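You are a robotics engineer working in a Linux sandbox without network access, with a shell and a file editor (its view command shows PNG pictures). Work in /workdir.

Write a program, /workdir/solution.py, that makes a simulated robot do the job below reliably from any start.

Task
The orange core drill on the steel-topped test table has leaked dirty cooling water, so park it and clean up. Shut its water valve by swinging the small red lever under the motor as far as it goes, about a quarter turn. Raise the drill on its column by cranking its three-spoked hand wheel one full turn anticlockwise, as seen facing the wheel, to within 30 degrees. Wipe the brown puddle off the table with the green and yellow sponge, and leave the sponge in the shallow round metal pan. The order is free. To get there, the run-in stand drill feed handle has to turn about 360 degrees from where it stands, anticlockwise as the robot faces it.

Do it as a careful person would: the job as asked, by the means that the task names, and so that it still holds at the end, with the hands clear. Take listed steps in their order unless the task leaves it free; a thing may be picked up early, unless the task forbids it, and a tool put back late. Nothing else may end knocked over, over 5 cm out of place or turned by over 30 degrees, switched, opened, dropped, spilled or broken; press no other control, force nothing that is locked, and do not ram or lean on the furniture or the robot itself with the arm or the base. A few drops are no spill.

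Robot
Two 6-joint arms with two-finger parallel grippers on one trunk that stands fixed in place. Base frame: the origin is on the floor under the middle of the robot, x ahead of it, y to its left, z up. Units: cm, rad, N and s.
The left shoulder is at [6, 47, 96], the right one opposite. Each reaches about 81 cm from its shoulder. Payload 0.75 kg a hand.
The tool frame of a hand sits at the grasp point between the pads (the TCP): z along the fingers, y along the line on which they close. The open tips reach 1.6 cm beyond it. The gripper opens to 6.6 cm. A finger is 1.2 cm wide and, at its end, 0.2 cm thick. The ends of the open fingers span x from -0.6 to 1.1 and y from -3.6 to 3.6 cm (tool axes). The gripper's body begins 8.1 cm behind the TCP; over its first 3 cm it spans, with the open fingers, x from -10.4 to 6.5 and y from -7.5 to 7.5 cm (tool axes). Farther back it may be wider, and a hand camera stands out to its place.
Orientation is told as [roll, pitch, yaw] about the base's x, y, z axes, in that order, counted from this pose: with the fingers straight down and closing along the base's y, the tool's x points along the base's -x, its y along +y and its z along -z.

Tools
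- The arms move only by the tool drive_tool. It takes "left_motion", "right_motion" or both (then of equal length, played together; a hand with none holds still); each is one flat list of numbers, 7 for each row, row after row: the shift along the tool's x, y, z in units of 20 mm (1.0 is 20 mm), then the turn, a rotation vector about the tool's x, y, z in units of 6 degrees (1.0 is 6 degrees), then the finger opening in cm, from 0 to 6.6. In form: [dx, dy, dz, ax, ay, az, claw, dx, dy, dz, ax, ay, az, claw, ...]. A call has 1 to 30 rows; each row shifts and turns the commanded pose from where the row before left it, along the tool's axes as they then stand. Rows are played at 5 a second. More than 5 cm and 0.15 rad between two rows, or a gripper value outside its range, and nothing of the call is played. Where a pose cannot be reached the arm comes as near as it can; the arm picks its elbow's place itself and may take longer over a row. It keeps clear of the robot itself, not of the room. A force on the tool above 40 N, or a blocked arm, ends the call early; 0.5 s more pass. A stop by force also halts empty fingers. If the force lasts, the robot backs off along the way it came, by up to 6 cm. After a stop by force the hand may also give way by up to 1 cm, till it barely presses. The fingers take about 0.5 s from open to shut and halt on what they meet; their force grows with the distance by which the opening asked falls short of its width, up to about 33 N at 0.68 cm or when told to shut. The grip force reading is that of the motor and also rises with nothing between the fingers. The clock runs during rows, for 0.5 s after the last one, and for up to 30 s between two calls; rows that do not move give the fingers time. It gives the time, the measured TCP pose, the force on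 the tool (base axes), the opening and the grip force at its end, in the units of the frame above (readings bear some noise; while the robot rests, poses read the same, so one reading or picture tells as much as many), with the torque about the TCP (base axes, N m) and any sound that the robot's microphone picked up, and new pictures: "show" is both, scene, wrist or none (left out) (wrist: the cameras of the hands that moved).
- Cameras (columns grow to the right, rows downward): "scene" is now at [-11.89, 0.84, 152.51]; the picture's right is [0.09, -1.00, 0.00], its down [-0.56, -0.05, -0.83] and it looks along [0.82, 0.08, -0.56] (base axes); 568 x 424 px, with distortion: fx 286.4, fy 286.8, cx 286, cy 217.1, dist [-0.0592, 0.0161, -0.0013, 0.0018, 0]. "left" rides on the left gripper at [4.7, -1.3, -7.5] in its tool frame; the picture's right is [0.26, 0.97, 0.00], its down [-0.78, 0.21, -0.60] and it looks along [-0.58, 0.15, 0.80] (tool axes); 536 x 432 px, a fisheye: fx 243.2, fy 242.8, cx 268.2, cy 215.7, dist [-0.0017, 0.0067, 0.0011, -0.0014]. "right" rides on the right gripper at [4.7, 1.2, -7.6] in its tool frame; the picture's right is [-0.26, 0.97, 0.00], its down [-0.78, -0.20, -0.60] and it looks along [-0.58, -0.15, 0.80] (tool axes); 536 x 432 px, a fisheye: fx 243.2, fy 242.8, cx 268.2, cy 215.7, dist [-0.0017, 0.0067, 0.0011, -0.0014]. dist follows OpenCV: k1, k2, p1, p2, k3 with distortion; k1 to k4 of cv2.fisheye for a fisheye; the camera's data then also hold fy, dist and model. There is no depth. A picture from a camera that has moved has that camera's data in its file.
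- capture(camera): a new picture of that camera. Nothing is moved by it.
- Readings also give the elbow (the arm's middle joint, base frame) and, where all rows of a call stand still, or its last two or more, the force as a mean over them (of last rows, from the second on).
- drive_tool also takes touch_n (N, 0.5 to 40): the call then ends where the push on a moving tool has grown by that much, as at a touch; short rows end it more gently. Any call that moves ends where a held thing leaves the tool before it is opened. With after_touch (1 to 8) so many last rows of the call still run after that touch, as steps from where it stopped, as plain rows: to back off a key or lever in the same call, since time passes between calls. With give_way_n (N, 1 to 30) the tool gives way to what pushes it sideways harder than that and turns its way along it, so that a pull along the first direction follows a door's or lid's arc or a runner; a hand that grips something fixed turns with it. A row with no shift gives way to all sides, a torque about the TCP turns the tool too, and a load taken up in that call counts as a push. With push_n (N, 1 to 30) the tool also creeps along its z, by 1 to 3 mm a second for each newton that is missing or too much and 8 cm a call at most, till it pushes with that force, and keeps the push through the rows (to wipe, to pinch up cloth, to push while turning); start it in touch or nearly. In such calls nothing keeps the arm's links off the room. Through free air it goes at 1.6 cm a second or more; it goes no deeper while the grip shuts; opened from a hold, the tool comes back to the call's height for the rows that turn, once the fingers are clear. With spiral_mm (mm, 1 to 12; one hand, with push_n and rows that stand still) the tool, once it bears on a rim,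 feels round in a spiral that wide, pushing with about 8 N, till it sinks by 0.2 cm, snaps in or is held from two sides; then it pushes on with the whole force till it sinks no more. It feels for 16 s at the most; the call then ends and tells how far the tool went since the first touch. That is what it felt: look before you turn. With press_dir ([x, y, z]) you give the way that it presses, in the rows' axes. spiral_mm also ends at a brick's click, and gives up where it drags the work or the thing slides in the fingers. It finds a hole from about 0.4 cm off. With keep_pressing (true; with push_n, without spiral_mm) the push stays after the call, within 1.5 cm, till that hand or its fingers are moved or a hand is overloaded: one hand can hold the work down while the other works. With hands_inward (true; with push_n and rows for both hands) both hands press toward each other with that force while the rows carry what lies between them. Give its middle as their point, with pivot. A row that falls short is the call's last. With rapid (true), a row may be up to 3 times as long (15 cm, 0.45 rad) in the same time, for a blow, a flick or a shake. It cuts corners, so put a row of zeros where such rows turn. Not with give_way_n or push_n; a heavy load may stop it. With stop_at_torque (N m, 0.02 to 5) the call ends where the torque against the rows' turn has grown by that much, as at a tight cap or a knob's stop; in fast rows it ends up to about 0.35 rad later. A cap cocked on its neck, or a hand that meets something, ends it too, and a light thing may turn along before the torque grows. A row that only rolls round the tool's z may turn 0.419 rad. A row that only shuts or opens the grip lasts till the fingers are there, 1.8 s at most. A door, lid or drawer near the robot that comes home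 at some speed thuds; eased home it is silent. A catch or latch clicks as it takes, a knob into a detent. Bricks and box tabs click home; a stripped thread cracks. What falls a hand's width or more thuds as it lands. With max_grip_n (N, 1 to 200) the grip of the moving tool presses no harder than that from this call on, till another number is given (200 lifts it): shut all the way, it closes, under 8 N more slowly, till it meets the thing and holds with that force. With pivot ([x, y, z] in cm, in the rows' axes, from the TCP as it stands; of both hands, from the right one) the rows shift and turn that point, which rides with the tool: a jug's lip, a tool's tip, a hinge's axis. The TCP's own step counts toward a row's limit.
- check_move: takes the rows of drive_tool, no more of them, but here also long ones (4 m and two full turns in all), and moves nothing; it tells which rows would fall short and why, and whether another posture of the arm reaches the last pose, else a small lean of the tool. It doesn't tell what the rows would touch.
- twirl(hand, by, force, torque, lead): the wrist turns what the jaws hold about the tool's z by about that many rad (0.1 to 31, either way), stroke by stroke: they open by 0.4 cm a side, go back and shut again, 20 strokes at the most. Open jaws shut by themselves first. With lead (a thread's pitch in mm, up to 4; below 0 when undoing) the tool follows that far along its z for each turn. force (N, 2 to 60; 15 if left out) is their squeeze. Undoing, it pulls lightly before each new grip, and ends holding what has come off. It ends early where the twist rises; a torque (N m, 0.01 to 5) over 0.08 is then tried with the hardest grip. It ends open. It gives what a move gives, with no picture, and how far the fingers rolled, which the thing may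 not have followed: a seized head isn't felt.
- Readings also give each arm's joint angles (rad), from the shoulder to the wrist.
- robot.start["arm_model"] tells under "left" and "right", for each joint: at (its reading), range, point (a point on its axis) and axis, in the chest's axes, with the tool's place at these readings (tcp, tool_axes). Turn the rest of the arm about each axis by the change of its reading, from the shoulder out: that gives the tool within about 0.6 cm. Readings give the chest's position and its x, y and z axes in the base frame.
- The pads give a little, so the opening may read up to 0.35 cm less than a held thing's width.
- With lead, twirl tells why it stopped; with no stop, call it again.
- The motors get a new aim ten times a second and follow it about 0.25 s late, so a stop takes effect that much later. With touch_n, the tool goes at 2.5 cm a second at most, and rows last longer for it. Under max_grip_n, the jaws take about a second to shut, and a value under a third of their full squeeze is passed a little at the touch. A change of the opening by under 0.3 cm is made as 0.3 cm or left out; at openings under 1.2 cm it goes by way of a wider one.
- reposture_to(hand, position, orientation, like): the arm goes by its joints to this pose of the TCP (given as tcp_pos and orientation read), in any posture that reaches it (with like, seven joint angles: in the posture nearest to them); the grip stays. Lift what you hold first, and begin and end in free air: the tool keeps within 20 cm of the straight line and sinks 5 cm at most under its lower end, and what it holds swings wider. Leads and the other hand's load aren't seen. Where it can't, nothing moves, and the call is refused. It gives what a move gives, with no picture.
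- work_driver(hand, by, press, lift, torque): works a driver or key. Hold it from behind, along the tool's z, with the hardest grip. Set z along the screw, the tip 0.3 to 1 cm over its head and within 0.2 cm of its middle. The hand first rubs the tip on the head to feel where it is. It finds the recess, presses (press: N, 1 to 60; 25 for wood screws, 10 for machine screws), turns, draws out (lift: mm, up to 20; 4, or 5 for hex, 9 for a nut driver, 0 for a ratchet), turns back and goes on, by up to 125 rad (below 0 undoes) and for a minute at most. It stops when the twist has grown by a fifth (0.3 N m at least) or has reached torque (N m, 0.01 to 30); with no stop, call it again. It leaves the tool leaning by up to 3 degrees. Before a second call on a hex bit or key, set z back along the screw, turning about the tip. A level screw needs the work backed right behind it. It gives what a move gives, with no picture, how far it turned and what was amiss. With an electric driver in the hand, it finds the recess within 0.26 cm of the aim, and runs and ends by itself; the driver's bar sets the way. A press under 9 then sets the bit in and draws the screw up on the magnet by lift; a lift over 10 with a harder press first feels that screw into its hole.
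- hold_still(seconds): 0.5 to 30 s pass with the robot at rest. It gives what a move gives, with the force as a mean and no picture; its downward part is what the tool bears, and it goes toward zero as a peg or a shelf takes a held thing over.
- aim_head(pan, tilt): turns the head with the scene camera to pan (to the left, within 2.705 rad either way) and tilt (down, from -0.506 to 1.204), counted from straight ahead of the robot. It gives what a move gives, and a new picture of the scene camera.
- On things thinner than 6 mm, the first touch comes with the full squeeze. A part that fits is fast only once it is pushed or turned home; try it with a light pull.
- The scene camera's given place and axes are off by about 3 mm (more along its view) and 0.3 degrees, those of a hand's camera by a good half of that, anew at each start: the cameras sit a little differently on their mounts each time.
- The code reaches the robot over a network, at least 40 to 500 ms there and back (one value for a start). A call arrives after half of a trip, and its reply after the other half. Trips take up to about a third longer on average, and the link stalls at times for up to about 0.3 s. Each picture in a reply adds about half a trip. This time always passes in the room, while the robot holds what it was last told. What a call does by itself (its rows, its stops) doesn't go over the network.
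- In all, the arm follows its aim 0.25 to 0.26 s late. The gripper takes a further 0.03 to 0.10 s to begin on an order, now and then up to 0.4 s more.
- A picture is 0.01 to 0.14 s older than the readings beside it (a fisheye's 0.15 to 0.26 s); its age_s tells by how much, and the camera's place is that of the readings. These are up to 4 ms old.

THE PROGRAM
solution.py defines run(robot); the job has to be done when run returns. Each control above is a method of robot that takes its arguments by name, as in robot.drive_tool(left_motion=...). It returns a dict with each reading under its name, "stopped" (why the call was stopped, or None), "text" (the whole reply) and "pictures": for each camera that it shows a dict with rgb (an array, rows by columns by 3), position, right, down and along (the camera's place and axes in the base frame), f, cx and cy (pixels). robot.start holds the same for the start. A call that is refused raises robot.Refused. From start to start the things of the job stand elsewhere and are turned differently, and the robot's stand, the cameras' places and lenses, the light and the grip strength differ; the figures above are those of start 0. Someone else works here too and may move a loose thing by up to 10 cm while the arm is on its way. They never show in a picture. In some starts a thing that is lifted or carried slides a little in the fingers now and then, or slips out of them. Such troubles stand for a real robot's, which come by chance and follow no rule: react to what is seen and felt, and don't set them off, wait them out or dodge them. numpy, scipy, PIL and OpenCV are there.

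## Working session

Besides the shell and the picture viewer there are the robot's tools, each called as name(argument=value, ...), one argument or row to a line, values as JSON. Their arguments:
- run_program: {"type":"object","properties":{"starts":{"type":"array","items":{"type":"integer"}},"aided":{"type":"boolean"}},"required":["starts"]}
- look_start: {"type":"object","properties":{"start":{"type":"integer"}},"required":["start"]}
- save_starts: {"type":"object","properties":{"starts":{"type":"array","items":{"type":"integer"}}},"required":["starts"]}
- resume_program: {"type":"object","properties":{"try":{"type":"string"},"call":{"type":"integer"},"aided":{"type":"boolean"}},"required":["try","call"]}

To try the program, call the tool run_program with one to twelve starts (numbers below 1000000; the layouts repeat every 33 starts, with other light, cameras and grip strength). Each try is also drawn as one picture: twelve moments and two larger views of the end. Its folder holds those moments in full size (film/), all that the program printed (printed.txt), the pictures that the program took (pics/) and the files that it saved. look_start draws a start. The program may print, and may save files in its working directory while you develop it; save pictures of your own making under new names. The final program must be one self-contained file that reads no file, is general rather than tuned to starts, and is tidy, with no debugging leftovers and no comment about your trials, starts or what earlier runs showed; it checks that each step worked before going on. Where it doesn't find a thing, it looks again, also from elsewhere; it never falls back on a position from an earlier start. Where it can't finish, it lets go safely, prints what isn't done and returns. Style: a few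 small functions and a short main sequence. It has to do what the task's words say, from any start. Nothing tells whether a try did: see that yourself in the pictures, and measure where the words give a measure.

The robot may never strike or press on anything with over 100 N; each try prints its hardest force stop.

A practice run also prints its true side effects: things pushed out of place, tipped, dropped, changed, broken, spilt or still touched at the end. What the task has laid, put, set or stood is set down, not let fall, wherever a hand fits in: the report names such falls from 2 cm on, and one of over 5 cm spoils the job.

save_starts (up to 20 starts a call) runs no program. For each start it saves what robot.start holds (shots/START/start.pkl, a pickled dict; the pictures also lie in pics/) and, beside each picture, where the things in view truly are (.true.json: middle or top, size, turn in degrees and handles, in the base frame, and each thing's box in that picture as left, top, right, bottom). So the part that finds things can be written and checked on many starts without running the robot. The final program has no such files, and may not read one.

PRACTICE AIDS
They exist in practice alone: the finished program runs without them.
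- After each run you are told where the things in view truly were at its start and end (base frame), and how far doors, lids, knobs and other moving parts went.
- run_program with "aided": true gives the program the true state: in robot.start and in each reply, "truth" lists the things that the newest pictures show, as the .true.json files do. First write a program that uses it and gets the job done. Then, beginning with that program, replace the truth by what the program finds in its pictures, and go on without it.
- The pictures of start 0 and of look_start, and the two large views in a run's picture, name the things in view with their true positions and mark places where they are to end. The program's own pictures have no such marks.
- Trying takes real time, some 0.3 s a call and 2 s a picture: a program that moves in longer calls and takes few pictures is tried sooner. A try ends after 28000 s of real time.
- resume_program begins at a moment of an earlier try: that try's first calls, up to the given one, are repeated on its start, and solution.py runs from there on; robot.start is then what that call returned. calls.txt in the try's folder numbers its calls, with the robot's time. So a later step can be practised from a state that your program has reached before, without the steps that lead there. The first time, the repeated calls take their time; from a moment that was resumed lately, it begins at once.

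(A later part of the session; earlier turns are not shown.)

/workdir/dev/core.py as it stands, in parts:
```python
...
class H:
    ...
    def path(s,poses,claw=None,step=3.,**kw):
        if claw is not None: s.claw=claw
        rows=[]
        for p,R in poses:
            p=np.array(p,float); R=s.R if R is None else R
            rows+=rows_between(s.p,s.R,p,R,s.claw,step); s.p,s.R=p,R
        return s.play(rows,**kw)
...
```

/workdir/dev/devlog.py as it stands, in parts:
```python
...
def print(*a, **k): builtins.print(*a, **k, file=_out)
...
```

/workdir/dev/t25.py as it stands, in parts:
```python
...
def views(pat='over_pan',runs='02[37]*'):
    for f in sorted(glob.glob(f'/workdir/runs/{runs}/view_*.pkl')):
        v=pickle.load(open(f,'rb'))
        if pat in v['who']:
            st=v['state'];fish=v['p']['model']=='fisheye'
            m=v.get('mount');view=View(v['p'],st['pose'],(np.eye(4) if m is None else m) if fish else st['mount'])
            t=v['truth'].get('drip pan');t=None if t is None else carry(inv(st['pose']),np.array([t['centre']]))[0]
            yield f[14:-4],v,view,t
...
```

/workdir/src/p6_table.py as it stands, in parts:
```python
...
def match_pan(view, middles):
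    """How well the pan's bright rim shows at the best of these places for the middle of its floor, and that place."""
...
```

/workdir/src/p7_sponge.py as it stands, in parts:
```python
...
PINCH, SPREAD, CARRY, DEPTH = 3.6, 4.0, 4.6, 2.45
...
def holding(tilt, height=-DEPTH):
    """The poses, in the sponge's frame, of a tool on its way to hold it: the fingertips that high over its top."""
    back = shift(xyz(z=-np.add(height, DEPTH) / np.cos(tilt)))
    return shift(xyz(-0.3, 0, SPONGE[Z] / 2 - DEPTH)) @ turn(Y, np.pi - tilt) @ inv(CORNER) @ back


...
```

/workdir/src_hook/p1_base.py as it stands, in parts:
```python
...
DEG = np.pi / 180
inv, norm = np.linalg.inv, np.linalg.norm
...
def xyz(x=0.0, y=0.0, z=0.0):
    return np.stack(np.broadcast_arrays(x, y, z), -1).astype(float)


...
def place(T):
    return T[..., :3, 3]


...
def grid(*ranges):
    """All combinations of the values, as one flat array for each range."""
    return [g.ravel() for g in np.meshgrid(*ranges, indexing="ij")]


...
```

```bash
cd /workdir; cat src/p6_table.py src/p7_sponge.py
```

```text
# ---------------------------------------------------------------- finding the sponge, the pan and the puddle

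def front_of_table(z, step):
    return xyz(*np.meshgrid(np.arange(NEAR - 4, 3, step), np.arange(10, LEFT + 6, step), indexing="ij"), z)


def is_green(red, green, blue):
    return (2 * green - red - blue > 0.48 * green + 7) & (green > 1.25 * red)


def is_yellow(red, green, blue):
    return (np.minimum(red, green) > 1.6 * blue + 12) & (green < 1.15 * red) & (green > 0.7 * red)


def seen_sponge(view):
    """The frame of the sponge, x along it, from its green top; None if not seen."""
    for points in patches(view, front_of_table(TOP + SPONGE[Z], 0.1), is_green):
        middle, along, length, width = oblong(points)
        sponge, sight = turn(Z, np.arctan2(along[Y], along[X])), middle - place(view.pose)
        across = unit(np.cross(sight, [0, 0, 1]))
        scale = norm(across @ sponge[:3, :3] * SPONGE) / (np.sqrt(12) * (points @ across).std())
        print('   sponge %.2f x %.2f scale %.2f' % (length, width, scale), middle, 'yaw %.0f' % (wrap(np.arctan2(along[Y], along[X]), np.pi) / DEG))
        if 0.7 < scale < 1.25 and 8.4 < length * scale < 12.5 and 5.6 < width * scale < 9:
            return shift(middle + sight * (scale - 1) * (norm(sight) < 25) - xyz(z=SPONGE[Z] / 2)) @ sponge
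    return None


def fit_sponge(view, sponge):
    """The frame of the sponge, tilt included, from the outline of its green layer."""
    outward = xyz([1, 0, -1, 0], [0, 1, 0, -1])
    in_view = outward @ place(inv(sponge) @ view.pose) > np.abs(outward) @ SPONGE / 2
    sunk = np.where(in_view[:, None], xyz(z=0.7), 0.06 * outward + xyz(z=0.1))
    middles = (outward + xyz(z=1)) * SPONGE / 2 - sunk
    edges = middles[:, None] + np.cross([0, 0, 1], outward)[:, None] * SPONGE * [[0.38], [-0.38]]
    sponge, share = fit_outline(view, sponge, edges[:, ::-1], lambda r, g, b: -np.maximum(g - np.maximum(r, b), 0) / 8,
                                np.repeat([3, 0.1], 3), (25, 12, 6))
    print('   fit %.2f' % share)
    if share < 0.6:
        raise Failed("the sponge does not lie as expected")
    return sponge


def match_pan(view, middles):
    """How well the pan's bright rim shows at the best of these places for the middle of its floor, and that place."""
    round_, radii = np.arange(0, 360, 5)[:, None] * DEG, PAN_RADIUS + np.array([-0.7, -0.15, 0.4])
    colours = view.colours(middles[:, None, None] + xyz(radii * np.cos(round_), radii * np.sin(round_), PAN_HEIGHT))
    grey = np.where(colours.min(-1) > 0.6 * colours.max(-1) + 15, colours.min(-1), np.nan)
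    inner, rim, outer = np.moveaxis(np.log(grey + 20) / 0.12, -1, 0)
    match = np.nan_to_num(np.clip([rim - inner, rim - outer], -1, 1)).mean((0, 2))
    print('   pan', middles[match.argmax()], 'match %.2f rival %.2f' % (match.max(), match[norm((middles - middles[match.argmax()])[:, :2], axis=1) > 2].max()))
    return match.max(), middles[match.argmax()]


def seen_pan(view):
    """The middle of the pan's floor; None if not seen."""
    match, middle = match_pan(view, xyz(*grid(np.arange(NEAR, -6, 0.3), np.arange(25, LEFT, 0.3)), TOP))
    return middle if match > 0.28 else None


def seen_stains(view):
    """The patches of the table top that are tinted brown, largest first; the sponge's yellow is left out."""
    plane = front_of_table(TOP, 0.15)
    red, _, blue = np.moveaxis(view.colours(plane), -1, 0)
    steel = (gap(plane + xyz(z=3), FIXTURES) > 2.9) & (gap(plane, FIXTURES[:1]) < 0.1) & (red > 70)
    tint = (red - blue) / (red + 20)
    tint -= np.median(tint[steel])
    foam = cv2.dilate(np.uint8((tint > 0.47) & (red > 70)), np.ones((25, 25))) > 0
    return patches(view, plane, lambda *_: steel & ~foam & (tint > 0.09))
# ---------------------------------------------------------------- planning the work with the sponge

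PINCH, SPREAD, CARRY, DEPTH = 3.6, 4.0, 4.6, 2.45
CORNER = shift(xyz(0.85, 0, 1.6))
ALL_ROUND = np.arange(0, 360, 10) * DEG
OUTLINE = xyz(*grid(np.linspace(-4.6, 4.6, 5), np.linspace(-3.1, 3.1, 4)), 1.2)


def lifted(poses, height):
    return shift(xyz(z=height)) @ poses


def holding(tilt, height=-DEPTH):
    """The poses, in the sponge's frame, of a tool on its way to hold it: the fingertips that high over its top."""
    back = shift(xyz(z=-np.add(height, DEPTH) / np.cos(tilt)))
    return shift(xyz(-0.3, 0, SPONGE[Z] / 2 - DEPTH)) @ turn(Y, np.pi - tilt) @ inv(CORNER) @ back


def pressing(yaw, tilt):
    """The poses of a tool whose fingertips rest on the sponge's top, in the sponge's frame."""
    return turn(Z, yaw) @ shift(xyz(0.5, 0, SPONGE[Z] / 2)) @ turn(Y, np.pi - tilt) @ inv(TIP)


def sponge_room(bench, paths):
    """The least room round the sponge on each path of frames."""
    return gap(carry(paths, OUTLINE), bench.solids(without=["sponge"])).min((-1, -2))


def lanes(puddle, yaw):
    """Frames of a sponge that goes sideways over the near part of the puddle and back over the far part."""
    seen = carry(turn(Z, -yaw), puddle)
    (near, right, _), (far, left, _) = seen.min(0) + xyz(3.0, -0.5), seen.max(0) - xyz(3.0, 0.8)
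    return turn(Z, yaw) @ shift(xyz([near, near, far, far], [right, left, left, right], TOP + SPONGE[Z] / 2))


def plan_wipe(arm, tilt):
    """The worth and the frames of the best way to wipe."""
    options = np.array([lanes(arm.bench.puddle, yaw) for yaw in ALL_ROUND])
    worth = arm.rate(options @ holding(tilt), arm.bench.solids(without=["sponge"]), PINCH, beyond=-2)
    worth += 0.1 * np.minimum(sponge_room(arm.bench, options), 0)
    return worth.max(), options[worth.argmax()]


def plan_lay(arm, tilt):
    """The worth and the frame of the best way to lay the sponge in the pan, turning the joints little."""
    options = shift(arm.bench.pan + xyz(z=SPONGE[Z] / 2 + 0.3)) @ turn(Z, ALL_ROUND)
    paths = np.stack([lifted(options, CARRY), options], 1) @ holding(tilt)
    worth = arm.rate(paths, arm.bench.solids(without=["sponge"]), WIDE, beyond=-3)
    best = np.argmax(np.minimum(worth, 0.7) - 0.1 * norm(twist(inv(arm.pose) @ paths[:, 0]), axis=1))
    return worth[best], options[best]


def plan_holds(arm, sponges):
    """For each frame of the sponge: the worth, the end and the tilt of the best way to take it."""
    bench, plans = arm.bench, []
    onward = shift((bench.puddle.mean(0) - place(sponges))[:, None] * xyz(1, 1) * xyz(*[[0, 0, 0.2, 0.4]] * 3))
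    free = (sponge_room(bench, lifted(onward @ sponges[:, None], [2, CARRY, CARRY, CARRY])) + 0.5) / 2
    for tilt in np.arange(15, 36, 5) * DEG:
        later = min(plan_wipe(arm, tilt)[0], plan_lay(arm, tilt)[0])
        for end in (0, np.pi):
            paths = sponges[:, None] @ turn(Z, end) @ holding(tilt, [6, 2, -DEPTH])
            pick = np.minimum(arm.rate(paths, bench.solids(without=["sponge"]), WIDE, beyond=-2), free)
            worth = 0.8 * np.minimum(pick, 3 * later) + 0.2 * np.minimum(pick, later)
            plans.append(np.broadcast_arrays(worth, end, tilt))
    plans = np.array(plans)
    return plans[plans[:, 0].argmax(0), :, np.arange(len(sponges))]


def plan_nudge(arm):
    """The frames in which the sponge is slid and turned to where it is easier to take, and the tool's pose on it."""
    bench = arm.bench
    x, y, yaw = grid([-2.5, -1.2, 0, 1.2], np.arange(-9, 4, 3), np.arange(-75, 76, 15) * DEG)
    shifts = shift(xyz(x, y)[:, None] * np.array([0, 0.4, 0.7, 0.9, 1])[:, None])
    paths = shifts @ bench.sponge @ turn(Z, yaw[:, None] * np.array([0, 0.1, 0.4, 0.7, 1]))
    clear = sponge_room(bench, paths) > min(0.3, sponge_room(bench, bench.sponge[None]) - 0.1)
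    clear &= place(paths)[:, -1, Y] < max(LEFT - 4, place(bench.sponge)[Y] + 0.1)
    paths, effort = paths[clear], norm([2 * x, y, 4 * yaw], axis=0)[clear]
    worth = np.clip(plan_holds(arm, paths[:, -1])[:, 0], 0, 0.65)
    worth -= 0.012 * effort + 0.03 * (worth < 0.2) * norm(place(paths[:, -1]) - bench.puddle.mean(0), axis=1)
    presses = pressing(*grid(ALL_ROUND, [25 * DEG, 35 * DEG, 45 * DEG]))
    for k in np.argsort(-worth)[:40]:
        poses = np.concatenate([paths[k, :1] @ presses[:, None] @ STAND_OFF, paths[k] @ presses[:, None]], 1)
        ease = arm.rate(poses, bench.solids(without=["sponge"]), SPREAD, beyond=-1)
        if ease.max() > 0.1:
            print('   nudge', np.array([x[clear][k], y[clear][k], yaw[clear][k] / DEG]), 'worth %.2f press %.2f' % (worth[k], ease.max()))
            return paths[k], presses[ease.argmax()]
    raise Failed("the sponge is out of reach")
```

```bash
cd /workdir; cat src/p8_clean.py; cat dev/mk.py dev/devlog.py dev/e13.py dev/offline.py dev/brief.sh
```

```text
# ---------------------------------------------------------------- cleaning up

def lookouts(arm):
    """Takes the arm home, then to places over the table, and gives the pictures that can be had from each."""
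    for spot in (None, xyz(-14, 50, TOP), xyz(-20, 38, TOP), xyz(-10, 58, TOP)):
        if spot is None:
            arm.go_home()
        else:
            poses = shift(spot) @ pressing(*grid(ALL_ROUND, [0, 15 * DEG, 30 * DEG])) @ shift(xyz(z=-20))
            arm.travel(poses[arm.rate(poses[:, None], arm.bench.solids(), WIDE).argmax()])
        yield scene_view(arm.robot, arm.bench)
        yield hand_view(arm)


def survey(arm):
    """Finds where the sponge and the pan are now."""
    sponge = pan = None
    for view in lookouts(arm):
        sponge = seen_sponge(view) if sponge is None else sponge
        pan = seen_pan(view) if pan is None else pan
        if sponge is not None and pan is not None:
            arm.bench.sponge, arm.bench.pan = sponge, pan
            return
    raise Failed(f"the {'sponge' if sponge is None else 'pan'} was not found")


def is_dirty(arm):
    """Whether brown water is seen where the puddle is or was."""
    stains = seen_stains(scene_view(arm.robot, arm.bench))
    if arm.bench.puddle is None:
        if not stains:
            raise Failed("the puddle was not found")
        arm.bench.puddle = stains[0]
    print('   stains', [(len(s), s.mean(0)[:2].round()) for s in stains])
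    return sum((gap(stain, balls(arm.bench.puddle[::25], 0)) < 1.5).sum() for stain in stains) > 50


def approach(arm, sponge, look):
    """Comes to this pose in the sponge's frame, and gives that frame as the arm's camera tells it."""
    arm.travel(sponge @ look)
    view = hand_view(arm)
    seen = seen_sponge(view)
    if seen is not None:
        moved, yaw = place(seen - sponge), wrap(twist(inv(sponge) @ seen)[Z], np.pi)
        print('   step', moved, yaw / DEG)
        if norm(moved) < 4 and abs(yaw) < 15 * DEG:
            return fit_sponge(view, shift(moved) @ sponge @ turn(Z, yaw))
    raise Failed("the sponge is no longer where it was")


def nudge(arm):
    """Slides and turns the sponge under the fingertips."""
    frames, press = plan_nudge(arm)
    felt = approach(arm, frames[0], lifted(press @ STAND_OFF, 1))
    path = shift(place(felt - frames[0])) @ frames @ press
    arm.grip(SPREAD)
    arm.move(lifted(path[0], 0.5), 0.4)
    arm.glide(*lifted(path, -1.7), step=0.8)
    arm.move(lifted(arm.pose, 4), 1.0)


def check_hold(arm):
    print('   grip', arm.reply[arm.name + "_grip_force"], arm.opening)
    if arm.reply[arm.name + "_grip_force"] < 4.5:
        raise Failed("the sponge is not held")


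def sink(arm, sponge, pose):
    """Steers the fingertips to their place at this pose in the sponge's frame, and gives that frame as seen then."""
    by = place((sponge @ pose - arm.pose) @ CORNER)
    arm.glide(arm.pointing(shift(by) @ arm.pose), step=0.5)
    seen = fit_sponge(hand_view(arm), sponge)
    print('   tips', place(inv(seen) @ arm.pose @ CORNER).round(2).tolist(), 'moved', place(inv(sponge) @ seen).round(2).tolist(), 'turned', twist(inv(sponge) @ seen) / DEG)
    return seen


def take(arm, end, tilt):
    """Grips the sponge. The jaws barely span it, and a finger that catches on its edge would roll it over.

    Gives the shift from where things are to where the arm reckons them."""
    sponge = arm.bench.sponge @ turn(Z, end)
    felt = approach(arm, sponge, holding(tilt, 6))
    arm.move(felt @ holding(tilt, 3.5), 0.4)
    for step, height in enumerate([2, 1, 0.35, 0.35, 0.35]):
        felt = sink(arm, felt, holding(tilt, height))
        if step > 1 and abs(place(inv(felt) @ arm.pose @ CORNER)[Y]) < 0.06:
            break
    if norm(twist(inv(felt) @ sink(arm, felt, holding(tilt, -1.3)))) > 3 * DEG:
        raise Failed("a finger caught on the sponge's edge")
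    arm.glide(arm.pointing(felt @ holding(tilt)), step=0.5)
    arm.grip(PINCH)
    check_hold(arm)
    return shift(place(felt - sponge))


def ferry(arm, goal):
    """Carries the held sponge to over the goal, just high enough to pass the pan's rim."""
    above = lifted(goal, CARRY)
    start = lifted(arm.pose, place(above - arm.pose)[Z])
    for pose in [start] + between(start, above, 7):
        arm.move(pose, 0.7)
        check_hold(arm)


def wipe(arm, path):
    ferry(arm, path[0])
    arm.move(path[0], 0.5)
    arm.glide(*lifted(np.r_[path, path], -1.3), step=1.2)
    check_hold(arm)


def over_pan(arm, tilt, error):
    """Carries the sponge over the pan, wherever that is seen now, and gives the tool's pose for laying it in."""
    bench = arm.bench
    for _ in range(3):
        goal = error @ plan_lay(arm, tilt)[1] @ holding(tilt)
        ferry(arm, goal)
        pan = seen_pan(hand_view(arm), place(error)[Z] + np.array([-1, -0.5, 0, 0.5, 1]))
        pan = seen_pan(scene_view(arm.robot, bench)) if pan is None else pan - place(error)
        if pan is None:
            break
        moved = (pan - bench.pan) * xyz(1, 1)
        print('   moved', moved)
        bench.pan = bench.pan + moved
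        if norm(moved) < 3:
            return shift(moved) @ goal
    raise Failed("the pan was not found")


def use_sponge(arm, dirty, end, tilt):
    """Takes the sponge, wipes until the table is clean and lays the sponge in the pan, or else back on the table."""
    error = take(arm, end, tilt)
    path = error @ plan_wipe(arm, tilt)[1] @ holding(tilt)
    try:
        for _ in range(3):
            if dirty:
                wipe(arm, path)
            goal = over_pan(arm, tilt, error)
            dirty = is_dirty(arm)
            if not dirty:
                break
    except Failed:
        ferry(arm, path[0])
        arm.move(path[0])
        raise
    arm.move(lifted(goal, CARRY), 0.4)
    arm.move(lifted(goal, -0.2), 0.3)


def let_go(arm):
    if arm.claw < WIDE:
        arm.grip(WIDE)
    if place(arm.pose)[Z] < TOP + 8:
        arm.move(arm.pose @ STAND_OFF, 0.8)


def clean_up(arm):
    bench, trouble = arm.bench, "the table is not clean, or the sponge not in the pan"
    for attempt in range(9):
        survey(arm)
        dirty = is_dirty(arm) or gap(bench.puddle, balls(place(bench.sponge)[None], 4)).min() < 0
        if not dirty and norm((place(bench.sponge) - bench.pan)[:2]) < 3:
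            return
        worth, *hold = plan_holds(arm, bench.sponge[None])[0]
        print('   hold', worth, np.array(hold) / DEG)
        try:
            if worth < max(0.35 - 0.08 * attempt, 0.05):
                nudge(arm)
            else:
                use_sponge(arm, dirty, *hold)
        except Failed as failure:
            print('   FAILED', failure)
            trouble = failure
        let_go(arm)
    raise Failed(trouble)
"""mk.py main.py [run call]...: builds solution.py from the parts, the dev log and a main; with runs and calls, embeds those moments' states."""
import sys,glob,pickle,numpy as np
src='\n\n\n'.join(open(f).read().strip() for f in sorted(glob.glob('/workdir/src/p*.py')))+'\n'
if sys.argv[1]=='final':
    open('/workdir/solution.py','w').write(src); sys.exit()
src+='\n'+open('/workdir/dev/devlog.py').read()
states=[]
for run,call in zip(sys.argv[2::2],sys.argv[3::2]):
    d=glob.glob(f'/workdir/runs/{run}')[0]
    t=float([l for l in open(d+'/calls.txt') if l.split()[0]==call][0].split()[1])
    L=[e for e in pickle.load(open(d+'/log.pkl','rb')) if e['r']['clock']<=t+.051];e=L[-1]
    states.append(dict(t=t,state={k:(v.tolist() if hasattr(v,'tolist') else v) for k,v in e['state'].items()},
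        aims={x['h']:(x['pose'] if x['r']['stopped'] else x['aim']).tolist() for x in L},claws={x['h']:x.get('claw',0) for x in L}))
if states: src+=f'''
def resumed(robot):
    S=min({states},key=lambda s:abs(s['t']-robot.start['clock']))
    robot.start.setdefault('arm_model',{{'left':{{'point':[0,[6,47,0]]}},'right':{{'point':[0,[6,-47,0]]}}}})
    bench=Bench(np.eye(4))
    for k,v in S['state'].items(): setattr(bench,k,np.array(v) if isinstance(v,list) else v)
    arms=[Arm(robot,bench,n) for n in('left','right')]
    for a in arms:
        a.home=np.array([0,-.336,1.585,0,1.9,0]);a.aim=np.array(S['aims'].get(a.name,a.aim));a.claw=S['claws'].get(a.name,WIDE)
    return bench,arms
'''
if sys.argv[1]!='-': src+=open('/workdir/dev/'+sys.argv[1]).read()
open('/workdir/solution.py','w').write(src)
import pickle, sys, builtins, time as _time
np.set_printoptions(precision=1, suppress=True, linewidth=220)
LOG, VIEWS = [], [0]
_T0 = _time.time()
_out = open('log.txt', 'w', buffering=1)
def print(*a, **k): builtins.print(*a, **k, file=_out)
say = builtins.print
def TRUTH(r):
    t = r.get('truth') or []
    return {x['name'].replace('run-in stand drill ', ''): x for x in (t['things'] if isinstance(t, dict) else t)}
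def WHO(n=2):
    f = sys._getframe(n); names = []
    while f and len(names) < 5 and f.f_code.co_name != 'run':
        names.append(f.f_code.co_name); f = f.f_back
    return '<'.join(n for n in names if n not in ('glide', 'play', 'note', 'keep'))
def facts(bench, T, who):
    tr = ''
    if ('stroke' in who or 'raise' in who) and 'feed handle' in T: tr = 'wheel %.0f' % T['feed handle']['now']
    elif 'valve' in who or 'lever' in who: tr = 'valve %s' % T.get('water valve', {}).get('now')
    elif 'sponge' in T:
        c = np.array(T['sponge']['corners']); e = max([c[1] - c[0], c[2] - c[1]], key=lambda v: norm(v[:2]))
        e = inv(bench.pose)[:3, :3] @ e
        tr = 'sp %s %.0f' % (carry(inv(bench.pose), np.array([T['sponge']['centre']]))[0], wrap(np.arctan2(e[1], e[0]), np.pi) / DEG)
    return tr
_play = Arm.play
def play(s, poses, claw=None, **kw):
    ok = _play(s, poses, claw, **kw)
    r = s.reply; who = WHO(1)
    F = inv(s.bench.pose)[:3, :3] @ r[s.name + '_force']
    LOG.append(dict(h=s.name, who=who, r={k: v for k, v in r.items() if k != 'pictures'}, aim=poses[-1], pose=s.pose, q=s.q, qaim=s.joints(poses[-1]), bench=s.bench.pose, mount=s.bench.mount, turned=s.bench.turned, claw=float(s.claw), state={k: v for k, v in vars(s.bench).items()}))
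    pickle.dump(LOG, open('log.pkl', 'wb'))
    stop = (r['stopped'] or '').replace('the force on the tool passed its limit', 'F').replace('stopped in row', 'STOP').replace('(%s hand)' % s.name, '').split('(the read')[0]
    print('%5.1f %s %-18s n%d' % (r['clock'], s.name[0], who[:18], len(poses)), place(s.pose), 'lag', place(poses[-1]) - place(s.pose), 'F', F.round().astype(int), 'op %.1f' % s.opening, (np.nan_to_num(s.q) / DEG).round().astype(int), facts(s.bench, TRUTH(r), who), stop[:70])
    return ok
Arm.play = play
def keep(robot, bench, camera, arm=None):
    r = robot.capture(camera=camera); who = WHO(2); VIEWS[0] += 1
    p = r['pictures'][camera]
    pickle.dump(dict(p=p, who=who, truth=TRUTH(r), state=dict(vars(bench)), pose=arm and arm.pose, mount=arm and arm.mount, opening=arm and arm.opening), open('view_%03d.pkl' % VIEWS[0], 'wb'))
    print('      view %d %s %s' % (VIEWS[0], camera, who), facts(bench, TRUTH(r), who))
    return p
def scene_view(robot, bench): return View(keep(robot, bench, 'scene'), bench.pose, bench.mount)
def hand_view(arm): return View(keep(arm.robot, arm.bench, arm.name, arm), arm.bench.pose, arm.mount)
def run(robot):
    bench=fit_bench(robot.start['pictures']['scene'])
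    arms=[Arm(robot,bench,n) for n in('left','right')]
    arm=min(arms,key=lambda a:norm(place(a.shoulder)[:2]-[-15,50]))
    clean_up(arm)
import sys,glob,pickle,time
sys.path.insert(0,'/workdir/dev')
import truth as TR
for f in sorted(glob.glob('/workdir/src/p*.py')): exec(open(f).read())
np.set_printoptions(precision=1,suppress=True,linewidth=200)
class Fake:
    def __init__(s,i): s.start=TR.start(i)
def setup(i,pose=None):
    T=TR.things(i);R,o=TR.frame(T);P=np.eye(4);P[:3,:3]=R;P[:3,3]=o
    b=Bench(P if pose is None else pose);r=Fake(i)
    c,yaw,_=TR.sponge(T);b.sponge=inv(P)@shift(c)@turn(Z,yaw);b.pan=carry(inv(P),np.array([T['drip pan']['centre']]))[0]*[1,1,0]+xyz(z=TOP)
    return b,[Arm(r,b,n) for n in('left','right')]
#!/bin/bash
# brief.sh run: the log without plain moves
for r in "$@"; do echo "== $r"; grep -E "hold|FAILED|grip [0-9]|stains|pan \[|moved \[[^,]*$|nudge \[|STOP|step \[" runs/$r/log.txt | cut -c1-150; done
```

```bash
cd /workdir; cat src/p3_see.py src/p4_drill.py src/p5_valve.py; cat dev/e8.py dev/e9.py dev/t15.py dev/t25.py dev/t26.py dev/vm.py
```

```text
# ---------------------------------------------------------------- seeing

class View:
    """A picture with the pose of its camera, in the given frame."""

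    def __init__(self, picture, base=np.eye(4), mount=np.eye(4)):
        self.picture, self.rgb = picture, picture["rgb"].astype(np.float32)
        given = np.eye(4)
        given[:3] = np.transpose([picture[key] for key in ("right", "down", "along", "position")])
        self.pose = inv(base) @ given @ mount

    def colours(self, points):
        """The colour seen toward each point; NaN where that is outside the picture."""
        p, k = self.picture, self.picture["dist"]
        x, y, z = np.moveaxis((points - place(self.pose)) @ self.pose[:3, :3], -1, 0)
        off = np.arctan2(np.hypot(x, y), z)
        if p["model"] == "fisheye":
            scale = np.polyval([k[3], k[2], k[1], k[0], 1], off ** 2) * off / (np.hypot(x, y) + 1e-9)
            u, v = x * scale, y * scale
        else:
            x, y = x / np.maximum(z, 1e-3), y / np.maximum(z, 1e-3)
            r2 = x * x + y * y
            scale = np.polyval([k[4], k[1], k[0], 1], r2)
            u = x * scale + 2 * k[2] * x * y + k[3] * (r2 + 2 * x * x)
            v = y * scale + 2 * k[3] * x * y + k[2] * (r2 + 2 * y * y)
        at = np.where(off < 62 * DEG, [p["fy"] * v + p["cy"], p["f"] * u + p["cx"]], -9)
        return np.stack([map_coordinates(self.rgb[..., c], at, order=1, cval=np.nan) for c in range(3)], -1)


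def patches(view, plane, test):
    """The points of each patch of the plane whose colour passes the test, filled out to its hull; largest first."""
    mask = np.uint8(test(*np.moveaxis(view.colours(plane), -1, 0)))
    outlines = cv2.findContours(cv2.morphologyEx(mask, cv2.MORPH_OPEN, np.ones((5, 5))), cv2.RETR_EXTERNAL,
                                cv2.CHAIN_APPROX_SIMPLE)[0]
    return sorted((plane[cv2.fillConvexPoly(0 * mask, cv2.convexHull(o), 1) > 0] for o in outlines), key=len)[::-1]


def oblong(points):
    """The middle, the long way, the length and the width of a flat, four-sided patch."""
    middle, ways = points.mean(0), np.linalg.eigh(np.cov(points.T))[1][:, 1:]
    a, b, c, _ = cv2.boxPoints(cv2.minAreaRect(np.float32((points - middle) @ ways))) @ ways.T
    sides = unit(np.array(sorted([a - b, c - b], key=norm, reverse=True)))
    return middle, sides[0], *np.sqrt(12) * (points @ sides.T).std(0)


def fit_outline(view, pose, edges, shade, leeway, reaches):
    """Moves a frame till its edges (pairs of ends, clockwise as seen) lie where the shade rises most steeply outward.

    Gives the frame and the share of the outline that was found."""
    starts, ends = np.moveaxis(edges, 1, 0)
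    points, along = np.vstack(np.linspace(starts, ends, 20)), np.tile(ends - starts, (20, 1))
    eye, focal = place(view.pose), view.picture["f"]

    def moved(x):
        return pose @ shift(x[:3]) @ spin(x[3:])

    def normals(x):
        return unit(np.cross(carry(moved(x), points) - eye, along @ moved(x)[:3, :3].T))

    def misfit(x):
        return np.r_[(normals(x) * rays).sum(1)[sharp] * focal / 0.7, x / leeway]

    x = np.zeros(6)
    for reach in reaches:
        pixels = np.arange(-reach, reach, 0.25)[:, None, None]
        across = unit(carry(moved(x), points) - eye) + pixels * normals(x) / focal
        level = shade(*np.moveaxis(view.colours(eye + across), -1, 0))
        rise = np.nan_to_num(level[12:] - level[:-12])
        rays, sharp = across[rise.argmax(0) + 6, np.arange(len(points))], rise.max(0) > 1
        fit = least_squares(misfit, x, loss="cauchy", x_scale=leeway)
        x = fit.x
    return moved(x), (np.abs(fit.fun[:-6]) < 2).sum() / len(points)


def fit_mount(picture, tool, side):
    """The error of a hand camera's mount, from where it shows the open fingers."""
    edges = xyz([[-0.43, -0.16], [1.14, 2.36], [-0.36, -1.16], [2.06, 0.97]],
                side * np.array([[-3.35], [-3.35], [3.35], [3.35]]), [[-2.5, 1], [1, -2.5], [1, -2.5], [-2.5, 1]])
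    view = View(picture, tool)
    fingers, _ = fit_outline(view, np.eye(4), edges[:, ::side], lambda r, g, b: 4 * np.log(r + g + b + 40),
                             np.repeat([0.3, 0.003], 3), (16, 6))
    return inv(view.pose) @ inv(fingers) @ view.pose


def scene_view(robot, bench):
    return View(robot.capture(camera="scene")["pictures"]["scene"], bench.pose, bench.mount)


def hand_view(arm):
    return View(arm.robot.capture(camera=arm.name)["pictures"][arm.name], arm.bench.pose, arm.mount)


def table_edges():
    """Points along the free edges of the table top, and the way inward from each."""
    sides = [((NEAR, RIGHT), (NEAR, LEFT), (1, 0)), ((FAR, RIGHT), (FAR, 15), (-1, 0)),
             ((NEAR, RIGHT), (FAR, RIGHT), (0, 1)), ((NEAR, LEFT), (0, LEFT), (0, -1))]
    rows = np.array([[*p, TOP, *inward, 0] for a, b, inward in sides
                     for p in np.linspace(a, b, int(norm(np.subtract(a, b))))[2:-2]])
    return rows[:, :3], rows[:, 3:]


def rough_bench(view):
    """x, y and yaw of the bench, from the outline of its bright top seen from above."""
    edge, inward = table_edges()
    floor = xyz(*np.meshgrid(np.arange(-100, 200), np.arange(-150, 150), indexing="ij"), TOP)
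    above = np.nan_to_num(np.clip(view.colours(floor).min(-1), 60, 160), nan=110)
    matches = []
    for yaw in np.arange(-80, 81, 2) * DEG:
        outline = np.zeros((151, 151), np.float32)
        for depth in (-3, -1.5, 1.5, 3):
            cells = np.round(carry(turn(Z, yaw), edge + depth * inward)).astype(int) + 75
            np.add.at(outline, (cells[:, X], cells[:, Y]), np.sign(depth))
        match = cv2.filter2D(above, -1, outline)
        matches.append((match.max(), *floor.reshape(-1, 3)[match.argmax(), :2], yaw))
    return max(matches)[1:]


def fit_bench(picture):
    """The bench, with the error of the scene camera's mount fitted to the table's edges; None if not seen."""
    edge, inward = table_edges()
    given = View(picture).pose

    def guess(x):
        tilt = spin(x[3] * given[:3, X] + x[4] * np.cross(given[:3, X], [0, 0, 1]))
        true = shift(place(given) + xyz(z=x[5])) @ tilt @ shift(-place(given)) @ given
        return Bench(shift(xyz(*x[:2])) @ turn(Z, x[2]), inv(given) @ true)

    def misfit(x):
        bench = guess(x)
        camera = inv(bench.pose) @ given @ bench.mount
        normal = np.cross(edge - place(camera), np.cross(inward, [0, 0, 1]))
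        off = (normal * (rays @ camera[:3, :3].T)).sum(1) / norm(normal, axis=1) / norm(rays, axis=1)
        return np.r_[off[sharp] * picture["f"] / 0.5, x[3:] / [0.008, 0.008, 0.6]]

    x = np.r_[rough_bench(View(picture)), 0, 0, 0]
    for reach in (3, 1.5, 1.5):
        view = View(picture, guess(x).pose, guess(x).mount)
        across = edge[:, None] + np.arange(-reach - 0.3, reach + 0.3, 0.05)[:, None] * inward[:, None]
        light = view.colours(across).min(-1)
        rise = np.nan_to_num(light[:, 12:] - light[:, :-12])
        sharp = rise.max(1) > 35
        rays = carry(inv(view.pose), across[np.arange(len(edge)), rise.argmax(1) + 6])
        fit = least_squares(misfit, x, loss="cauchy")
        x = fit.x
    return guess(x) if (np.abs(fit.fun[:-3]) < 2).sum() > 0.4 * len(edge) else None


# ---------------------------------------------------------------- the hand wheel

FULL_TURN = 357 * DEG
BRACE = 17.0


def spoke_outline(view, spokes):
    """How plainly the picture shows both edges of a spoke, a steel rod with a black grip, in each frame."""
    along = np.arange(-10.5, 2.1, 0.5)
    radius = np.where(along > -3.3, 1.05, 0.6)[:, None]
    centres = carry(spokes, xyz(z=along))
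    sight = centres - place(view.pose)
    side = unit(np.cross(spokes[..., None, :3, Z], sight))
    blur = 0.17 + 0.003 * norm(sight, axis=-1, keepdims=True)
    edges = []
    for sign in (-1, 1):
        inner, outer = (np.sqrt(view.colours(centres + sign * side * (radius + b))) for b in (-blur, blur))
        plain = np.where(along > -3.3, np.clip(11 - inner.max(-1), -1, 3) / 3, 1)
        edges.append(np.nan_to_num(np.minimum(norm(inner - outer, axis=-1) / 5, 1) * plain).mean(-1))
    return np.minimum(*edges) + np.add(*edges) / 2


def seen_turn(view, bench, indices, doubt):
    """How far the wheel has been turned, by where these spokes' grips are seen; None if they are not."""
    angles, aside = grid(bench.turned + np.arange(-doubt, doubt, 0.5 * DEG), np.arange(-1.6, 1.7, 0.4))
    match = np.mean([spoke_outline(view, bench.spoke(i, angles) @ shift(xyz(y=aside))) for i in indices], 0)
    best = match.argmax()
    found = angles + aside / GRIP[Z, 3]
    print('   match %.2f rival %.2f'%(match[best],match[np.abs(found-found[best])>6*DEG].max()),'aside %.1f found %.1f'%(aside[best],found[best]/DEG))
    return found[best] if match[best] > 0.8 else None


def swung(wrist, spokes):
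    """The poses of a hand that reaches from one wrist point to each of the spokes."""
    reach, outward = place(spokes) - wrist, spokes[..., :3, Z]
    across = reach - outward * (reach * outward).sum(-1, keepdims=True)
    z = across + outward * np.sqrt(HAND ** 2 - (across * across).sum(-1, keepdims=True))
    return frame(wrist + z, z, np.cross(outward, z))


def plan_stroke(arm):
    """The spoke, end angle, wrist point and wrist bend for a stroke that the wrist can make alone."""
    bench, plans = arm.bench, []
    left = FULL_TURN - bench.turned
    for index, share, way in zip(*grid(range(3), [1, 0.75, 0.5, 0.25], [-1, 1])):
        angles = bench.turned + np.linspace(0, share * left / np.ceil(left / (140 * DEG)), 13)
        wrist = place(bench.carriage(angles[7])) + xyz(-24.7, 0, HUB_Z + 0.4)
        path = swung(wrist, bench.spoke(index, np.r_[angles, angles[-1] + 12 * DEG]))
        q, spare = arm.ease(np.r_[[path[0] @ BACK], path, [path[-2] @ BACK]], way)
        if spare > 0:
            room = min(arm.clearance(q[k + 1], bench.solids(angles[k], [index]), WIDE) for k in range(13))
            rightward = -place(path)[:, Y].mean() / GRIP[Z, 3]
            worth = angles[-1] - angles[0] + min(spare, 25 * DEG) + 0.3 * rightward - 0.05 * np.abs(q[0] - arm.q).max()
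            plans += [(worth, index, angles[-1], wrist, way)] if room > 1 else []
    if not plans:
        raise Failed("no spoke of the hand wheel is within reach")
    return max(plans, key=lambda plan: plan[0])[1:]


def crank(arm, index, turned, until):
    """Turns the wheel by the gripped spoke: the wrist swings it round while the big joints brace."""
    bench, lead, stalls = arm.bench, 2 * DEG, 0
    wrist = place(arm.pose @ inv(REACH))
    while turned < until - 3 * DEG and stalls < 4 and arm.opening > 0.8:
        angles = np.linspace(turned, min(turned + 24 * DEG, until), 6)[1:]
        forces = BRACE * bench.spoke(index, angles)[:, :3, Y]
        ran = arm.glide(*map(arm.straining, swung(wrist, bench.spoke(index, angles + lead)), forces), step=2.4)
        near = turned + np.arange(-30, 60, 0.5) * DEG
        now = near[norm(place(bench.spoke(index, near)) - place(arm.pose), axis=1).argmin()]
        lead = min(lead + 0.7 * (angles[-1] - now), 14 * DEG) if ran else lead
        stalls = 0 if now > turned + 2 * DEG else stalls + 1
        bench.turned = turned = now
        e=inv(bench.spoke(index, bench.turned))@arm.pose
        print('   lead %.1f turned %.1f'%(lead/DEG, bench.turned/DEG), place(e), 'dq',(arm.joints(arm.aim)-arm.q)/DEG,'|F| %.0f'%norm(arm.reply[arm.name+'_force']),place(arm.pose@inv(REACH))-wrist)
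    arm.glide(shift(xyz(z=1)) @ arm.pose)


def stroke(arm):
    """Grips a spoke, cranks it as far as the wrist allows and lets go."""
    bench = arm.bench
    index, until, wrist, way = plan_stroke(arm)
    ready = swung(wrist, bench.spoke(index, bench.turned)) @ BACK
    arm.travel(ready, way)
    arm.move(ready, 1.0)
    turned = seen_turn(hand_view(arm), bench, [index], 8 * DEG) or bench.turned
    if arm.move(swung(wrist, bench.spoke(index, turned)), 0.5):
        arm.grip(0)
        crank(arm, index, turned, until)
        arm.grip(WIDE)
    arm.glide(arm.aim @ BACK)


def raise_drill(arm):
    bench = arm.bench
    for _ in range(9):
        bench.turned = seen_turn(scene_view(arm.robot, bench), bench, range(3), 30 * DEG) or bench.turned
        if bench.turned > FULL_TURN - 12 * DEG:
            break
        stroke(arm)
    if abs(bench.turned - FULL_TURN) > 25 * DEG:
        raise Failed(f"the hand wheel has turned {bench.turned / DEG:.0f} degrees instead of 360")
# ---------------------------------------------------------------- the water valve

LEVER_LENGTH = 5.4
ENTRY, CONTACT = xyz(0, -2.4, -4.5), xyz(0, -1.5, -3.6)


def is_red(red, green, blue):
    return (red > 2.2 * np.maximum(green, blue) + 25) & (green - blue < 0.08 * red)


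def seen_lever(view, pivot):
    """The pivot and the angle of the red lever, from its outline near the expected pivot; None if not seen."""
    plane = pivot + xyz(0, *np.meshgrid(np.arange(-7, 13, 0.07), np.arange(-11, 6, 0.07)))
    for middle, along, length, width in map(oblong, patches(view, plane, is_red)):
        along *= np.sign(along[Y] - along[Z])
        print('   lever %.2f x %.2f' % (length, width), middle - 2.15 * along - pivot, np.arctan2(along[Y], -along[Z]) / DEG)
        if 4 < length < 7 and 0.8 < width < 2.4:
            middle += (middle - place(view.pose)) * (LEVER_LENGTH / length - 1)
            return middle - 2.15 * along, np.arctan2(along[Y], -along[Z])
    return None


def lever_path(pivot, start, end, facing):
    """The poses in which the shut fingers come behind the lever and follow it from one angle to the other."""
    arc = carry(turn(X, np.linspace(start, end, 8)), CONTACT[None])[:, 0]
    return shift(pivot + np.vstack([carry(turn(X, start), ENTRY), arc])) @ facing @ shift(xyz(x=-0.25))


def plan_push(arm, pivot):
    """The tool's orientation and the wrist's bend for pushing the lever round."""
    plans, solids, leans = [], arm.bench.solids(), np.arange(-30, 31, 15) * DEG
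    for yaw, pitch, roll, way in zip(*grid(leans, leans, 2 * leans, [-1, 1])):
        facing = turn(Z, yaw) @ turn(Y, pitch) @ frame(xyz(), xyz(x=1), xyz(y=-1)) @ turn(Z, roll)
        path = lever_path(pivot, LEVER_OPEN, LEVER_SHUT, facing)
        q, spare = arm.ease(np.r_[[path[0] @ STAND_OFF], path], way)
        if spare > 0:
            room = min(arm.clearance(q, solids, 0, beyond=-5).min(), 3)
            worth = min(spare, 25 * DEG) + 0.3 * room - 0.4 * norm([yaw, pitch, roll / 2]) + 0.02 * way * arm.q[4]
            plans += [(worth, facing, way, (np.array([yaw / DEG, pitch / DEG, roll / DEG, way, spare / DEG, room]), (q[1] / DEG).round()))] if room > 1 else []
    if not plans:
        raise Failed("the water valve is out of reach")
    print(max(plans, key=lambda plan: plan[0])[3])
    return max(plans, key=lambda plan: plan[0])[1:3]


def push_lever(arm, path):
    arm.grip(0)
    arm.move(path[0] @ shift(xyz(z=-2.5)), 0.4)
    if arm.move(path[0], 0.3):
        swing = [arm.pointing(pose) for pose in path[1:]]
        arm.glide(*swing, step=0.6)
        arm.glide(swing[3])
    arm.glide(arm.aim @ STAND_OFF)
    arm.grip(WIDE)


def shut_valve(arm):
    expected = PIVOT + place(arm.bench.carriage())
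    facing, way = plan_push(arm, expected)
    look, shut = lever_path(expected, 30 * DEG, LEVER_SHUT, facing)[1] @ STAND_OFF, None
    arm.travel(look @ shift(xyz(z=-1)), way)
    for attempt in range(6):
        arm.move(look, 0.7)
        seen = seen_lever(hand_view(arm), expected)
        if seen is None:
            look = shift(xyz(-0.5, 2, -1.5) if attempt % 2 else xyz(-0.5, -2, 1)) @ look
            continue
        pivot, angle = seen
        shut = shut or LEVER_SHUT + np.clip(angle - LEVER_OPEN, -6 * DEG, 6 * DEG)
        if angle > shut - 4 * DEG:
            return
        push_lever(arm, lever_path(pivot, angle, shut + 18 * DEG, facing))
    raise Failed("the water valve is not shut")
def run(robot):
    bench=fit_bench(robot.start['pictures']['scene'])
    arms=[Arm(robot,bench,n) for n in('left','right')]
    arm=min(arms,key=lambda a:norm(place(a.shoulder)[:2]-[-25,0]))
    raise_drill(arm)
def run(robot):
    bench,arms=resumed(robot)
    arm=min(arms,key=lambda a:norm(place(a.shoulder)[:2]-[-25,0]))
    bench.turned = seen_turn(scene_view(robot, bench), bench, range(3), 30 * DEG)
    shut_valve(arm)
exec(open('/workdir/dev/offline.py').read())
np.set_printoptions(precision=2)
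B=pickle.load(open('/workdir/dev/benches.pkl','rb'))
for i in map(int,sys.argv[1:]):
    b,arms=setup(i);arm=min(arms,key=lambda a:norm(place(a.shoulder)[:2]-[-15,50]))
    v=View(TR.start(i)['pictures']['scene'],*B[i]);b.puddle=seen_stains(v)[0]
    t=time.time()
    for n in range(4):
        d=place(b.sponge)-place(arm.shoulder)
        w,end,tilt=plan_holds(arm,b.sponge[None])[0]
        print(i,'D %.0f phi %.0f'%(norm(d[:2]),wrap(twist(b.sponge)[2]-np.arctan2(d[1],d[0]),np.pi)/DEG),place(b.sponge)[:2].round(0),'tilt %.0f w %.2f'%(tilt/DEG,w),end=' ')
        if w>0.3:
            ww,fr=plan_wipe(arm,tilt);print('wipe %.2f yaw %.0f room %.1f lay %.2f'%(ww,twist(fr[0])[2]/DEG,sponge_room(b,fr),plan_lay(arm,tilt)[0]),'%.0fs'%(time.time()-t));break
        try: b.sponge=plan_nudge(arm)[0][-1]
        except Failed as e: print(e);break
import sys;sys.path.insert(0,'/workdir/dev')
from offline import *
from PIL import Image
def views(pat='over_pan',runs='02[37]*'):
    for f in sorted(glob.glob(f'/workdir/runs/{runs}/view_*.pkl')):
        v=pickle.load(open(f,'rb'))
        if pat in v['who']:
            st=v['state'];fish=v['p']['model']=='fisheye'
            m=v.get('mount');view=View(v['p'],st['pose'],(np.eye(4) if m is None else m) if fish else st['mount'])
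            t=v['truth'].get('drip pan');t=None if t is None else carry(inv(st['pose']),np.array([t['centre']]))[0]
            yield f[14:-4],v,view,t
if __name__=='__main__':
    ims=[]
    for name,v,view,t in views():
        if v['p']['model']!='fisheye' or t is None or norm(place(v['pose'])[:2]-t[:2])>6: continue
        P=xyz(*np.meshgrid(t[0]+np.arange(11,-11,-.07),t[1]+np.arange(11,-11,-.07),indexing='ij'),75)
        im=np.uint8(np.nan_to_num(view.colours(P)));cv2.circle(im,(157,157),100,(255,0,0),1);cv2.putText(im,name,(2,12),0,.45,(255,255,0));ims.append(im)
    while len(ims)%5: ims.append(ims[0]*0)
    Image.fromarray(np.vstack([np.hstack(ims[k:k+5]) for k in range(0,len(ims),5)])).save('/workdir/pics/m.png')
import sys;sys.path.insert(0,'/workdir/dev')
from offline import *
for d in sorted(glob.glob('/workdir/runs/'+sys.argv[1])):
    L=pickle.load(open(d+'/log.pkl','rb'));prev=None
    def sp(e):
        t=e['r']['truth'];t=t['things'] if isinstance(t,dict) else t
        T={x['name']:x for x in t}
        return [carry(inv(e['bench']),np.array([T[n]['centre']]))[0] if n in T else np.full(3,np.nan) for n in('sponge','drip pan')]
    pan=None
    for k,e in enumerate(L):
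        if np.isfinite(sp(e)[1]).all(): pan=sp(e)[1]
        if e['who'].startswith('grip<take'):
            seen=place(e['state']['sponge']);local=carry(inv(e['pose']),seen[None])[0];g=e;done=False
            # the sponge's place in the tool, as the arm reckons it, and the error
            tilt=np.arccos(-e['pose'][2,2]);inhand=inv(holding(tilt));err=place(e['pose']@inhand)-seen
            print(d[14:],'seen-true',(seen-sp(L[k-3])[0])[:2],'pan seen-true',(e['state']['pan']-pan)[:2] if pan is not None else '','err',err)
        if 'ferry<over_pan' in e['who'] and not done and norm((place(e['pose'])-e['state']['pan'])[:2])<2.5:
            done=True;print('     true-predicted',sp(e)[0]-(place(e['pose']@inhand)-err),'  with no error term',sp(e)[0]-place(e['pose']@inhand),'dq',((e['q']-g['q'])/DEG).round())
"""vm.py cols run:view,view ... -> pics/m.png (centre crops of saved views)"""
import sys,pickle,numpy as np,cv2
from PIL import Image
cols=int(sys.argv[1]);ims=[]
for a in sys.argv[2:]:
    run,vs=a.split(':')
    for k in vs.split(','):
        p=pickle.load(open(f'/workdir/runs/{run}/view_{int(k):03d}.pkl','rb'))['p']
        im=(p['rgb'][:270,90:450] if p['model']=='fisheye' else cv2.resize(p['rgb'][190:370,130:370],(360,270))).copy()
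        cv2.putText(im,f'{run} {k}',(2,264),0,0.45,(255,0,0),1);ims.append(im)
while len(ims)%cols: ims.append(ims[0]*0)
Image.fromarray(np.vstack([np.hstack(ims[k:k+cols]) for k in range(0,len(ims),cols)])).save('/workdir/pics/m.png')
```

```bash
cd /workdir; cat > dev/t31.py <<'EOF'
import sys;sys.path.insert(0,'/workdir/dev')
from t25 import *
import builtins,offline
offline.print=lambda *a,**k:None
rng=np.random.default_rng(0)
def local(view,c):
    return match_pan(view,c+xyz(*grid(np.arange(-3,3.1,.25),np.arange(-3,3.1,.25),np.arange(-1,1.1,.5))))
for name,v,view,t in views():
    if v['p']['model']!='fisheye' or t is None or norm(place(v['pose'])[:2]-t[:2])>6: continue
    c=place(v['pose']@inv(holding(np.arccos(-v['pose'][2,2]))))-xyz(z=CARRY+1.9)
    m,p=local(view,c)
    fs=[]
    for a in np.arange(0,360,45)*DEG:
        fs.append(local(view,c+8*xyz(np.cos(a),np.sin(a)))[0])
    print(name,'%.2f'%m,(p-c).round(1),'false',np.round(100*np.array(fs)).astype(int))
EOF
python3 dev/t31.py; python3 dev/t25.py
```

```text
023_start2/view_012 0.36 [ 0.8 -0.5 -0.5] false [11  8  8  8  9  8 12 10]
027_start13/view_008 0.22 [0.2 0.  0.5] false [10  7  9  6  8  7  9 11]
027_start20/view_013 0.22 [ 0.8 -0.2 -0.5] false [10  7  6  6  7  6  9  4]
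027_start20/view_016 0.20 [ 0.5 -0.5 -0.5] false [10  6  7  6  7  5  8  4]
027_start20/view_024 0.14 [ 0.   0.  -0.5] false [9 5 6 6 7 5 8 3]
027_start20/view_039 0.20 [ 0.  -0.2 -0.5] false [10  6  7  6  7  6  8  3]
027_start20/view_056 0.29 [-0.2 -0.8 -1. ] false [ 5  3  8  5  6  8  7 14]
027_start28/view_043 0.16 [-1.2  0.5  1. ] false [7 6 8 7 6 5 4 5]
027_start5/view_019 0.20 [-1.  -2.2  0.5] false [11  5  5  7  7  6 13  8]
027_start5/view_020 0.20 [ 2.  2. -1.] false [ 8  6  8  7  6  5 11  6]
027_start6/view_009 0.30 [ 0.  -0.2 -0.5] false [11  8 10 10  8  9  8  7]
027_start9/view_017 0.18 [-0.5  0.8  0. ] false [11  8  7  7  8  8  5  4]
027_start9/view_018 0.08 [ 0.5 -1.   0. ] false [11 10  9  9  7  6  5  3]
027_start9/view_027 0.17 [-1.  -0.2  0. ] false [9 5 6 6 7 7 6 5]
```

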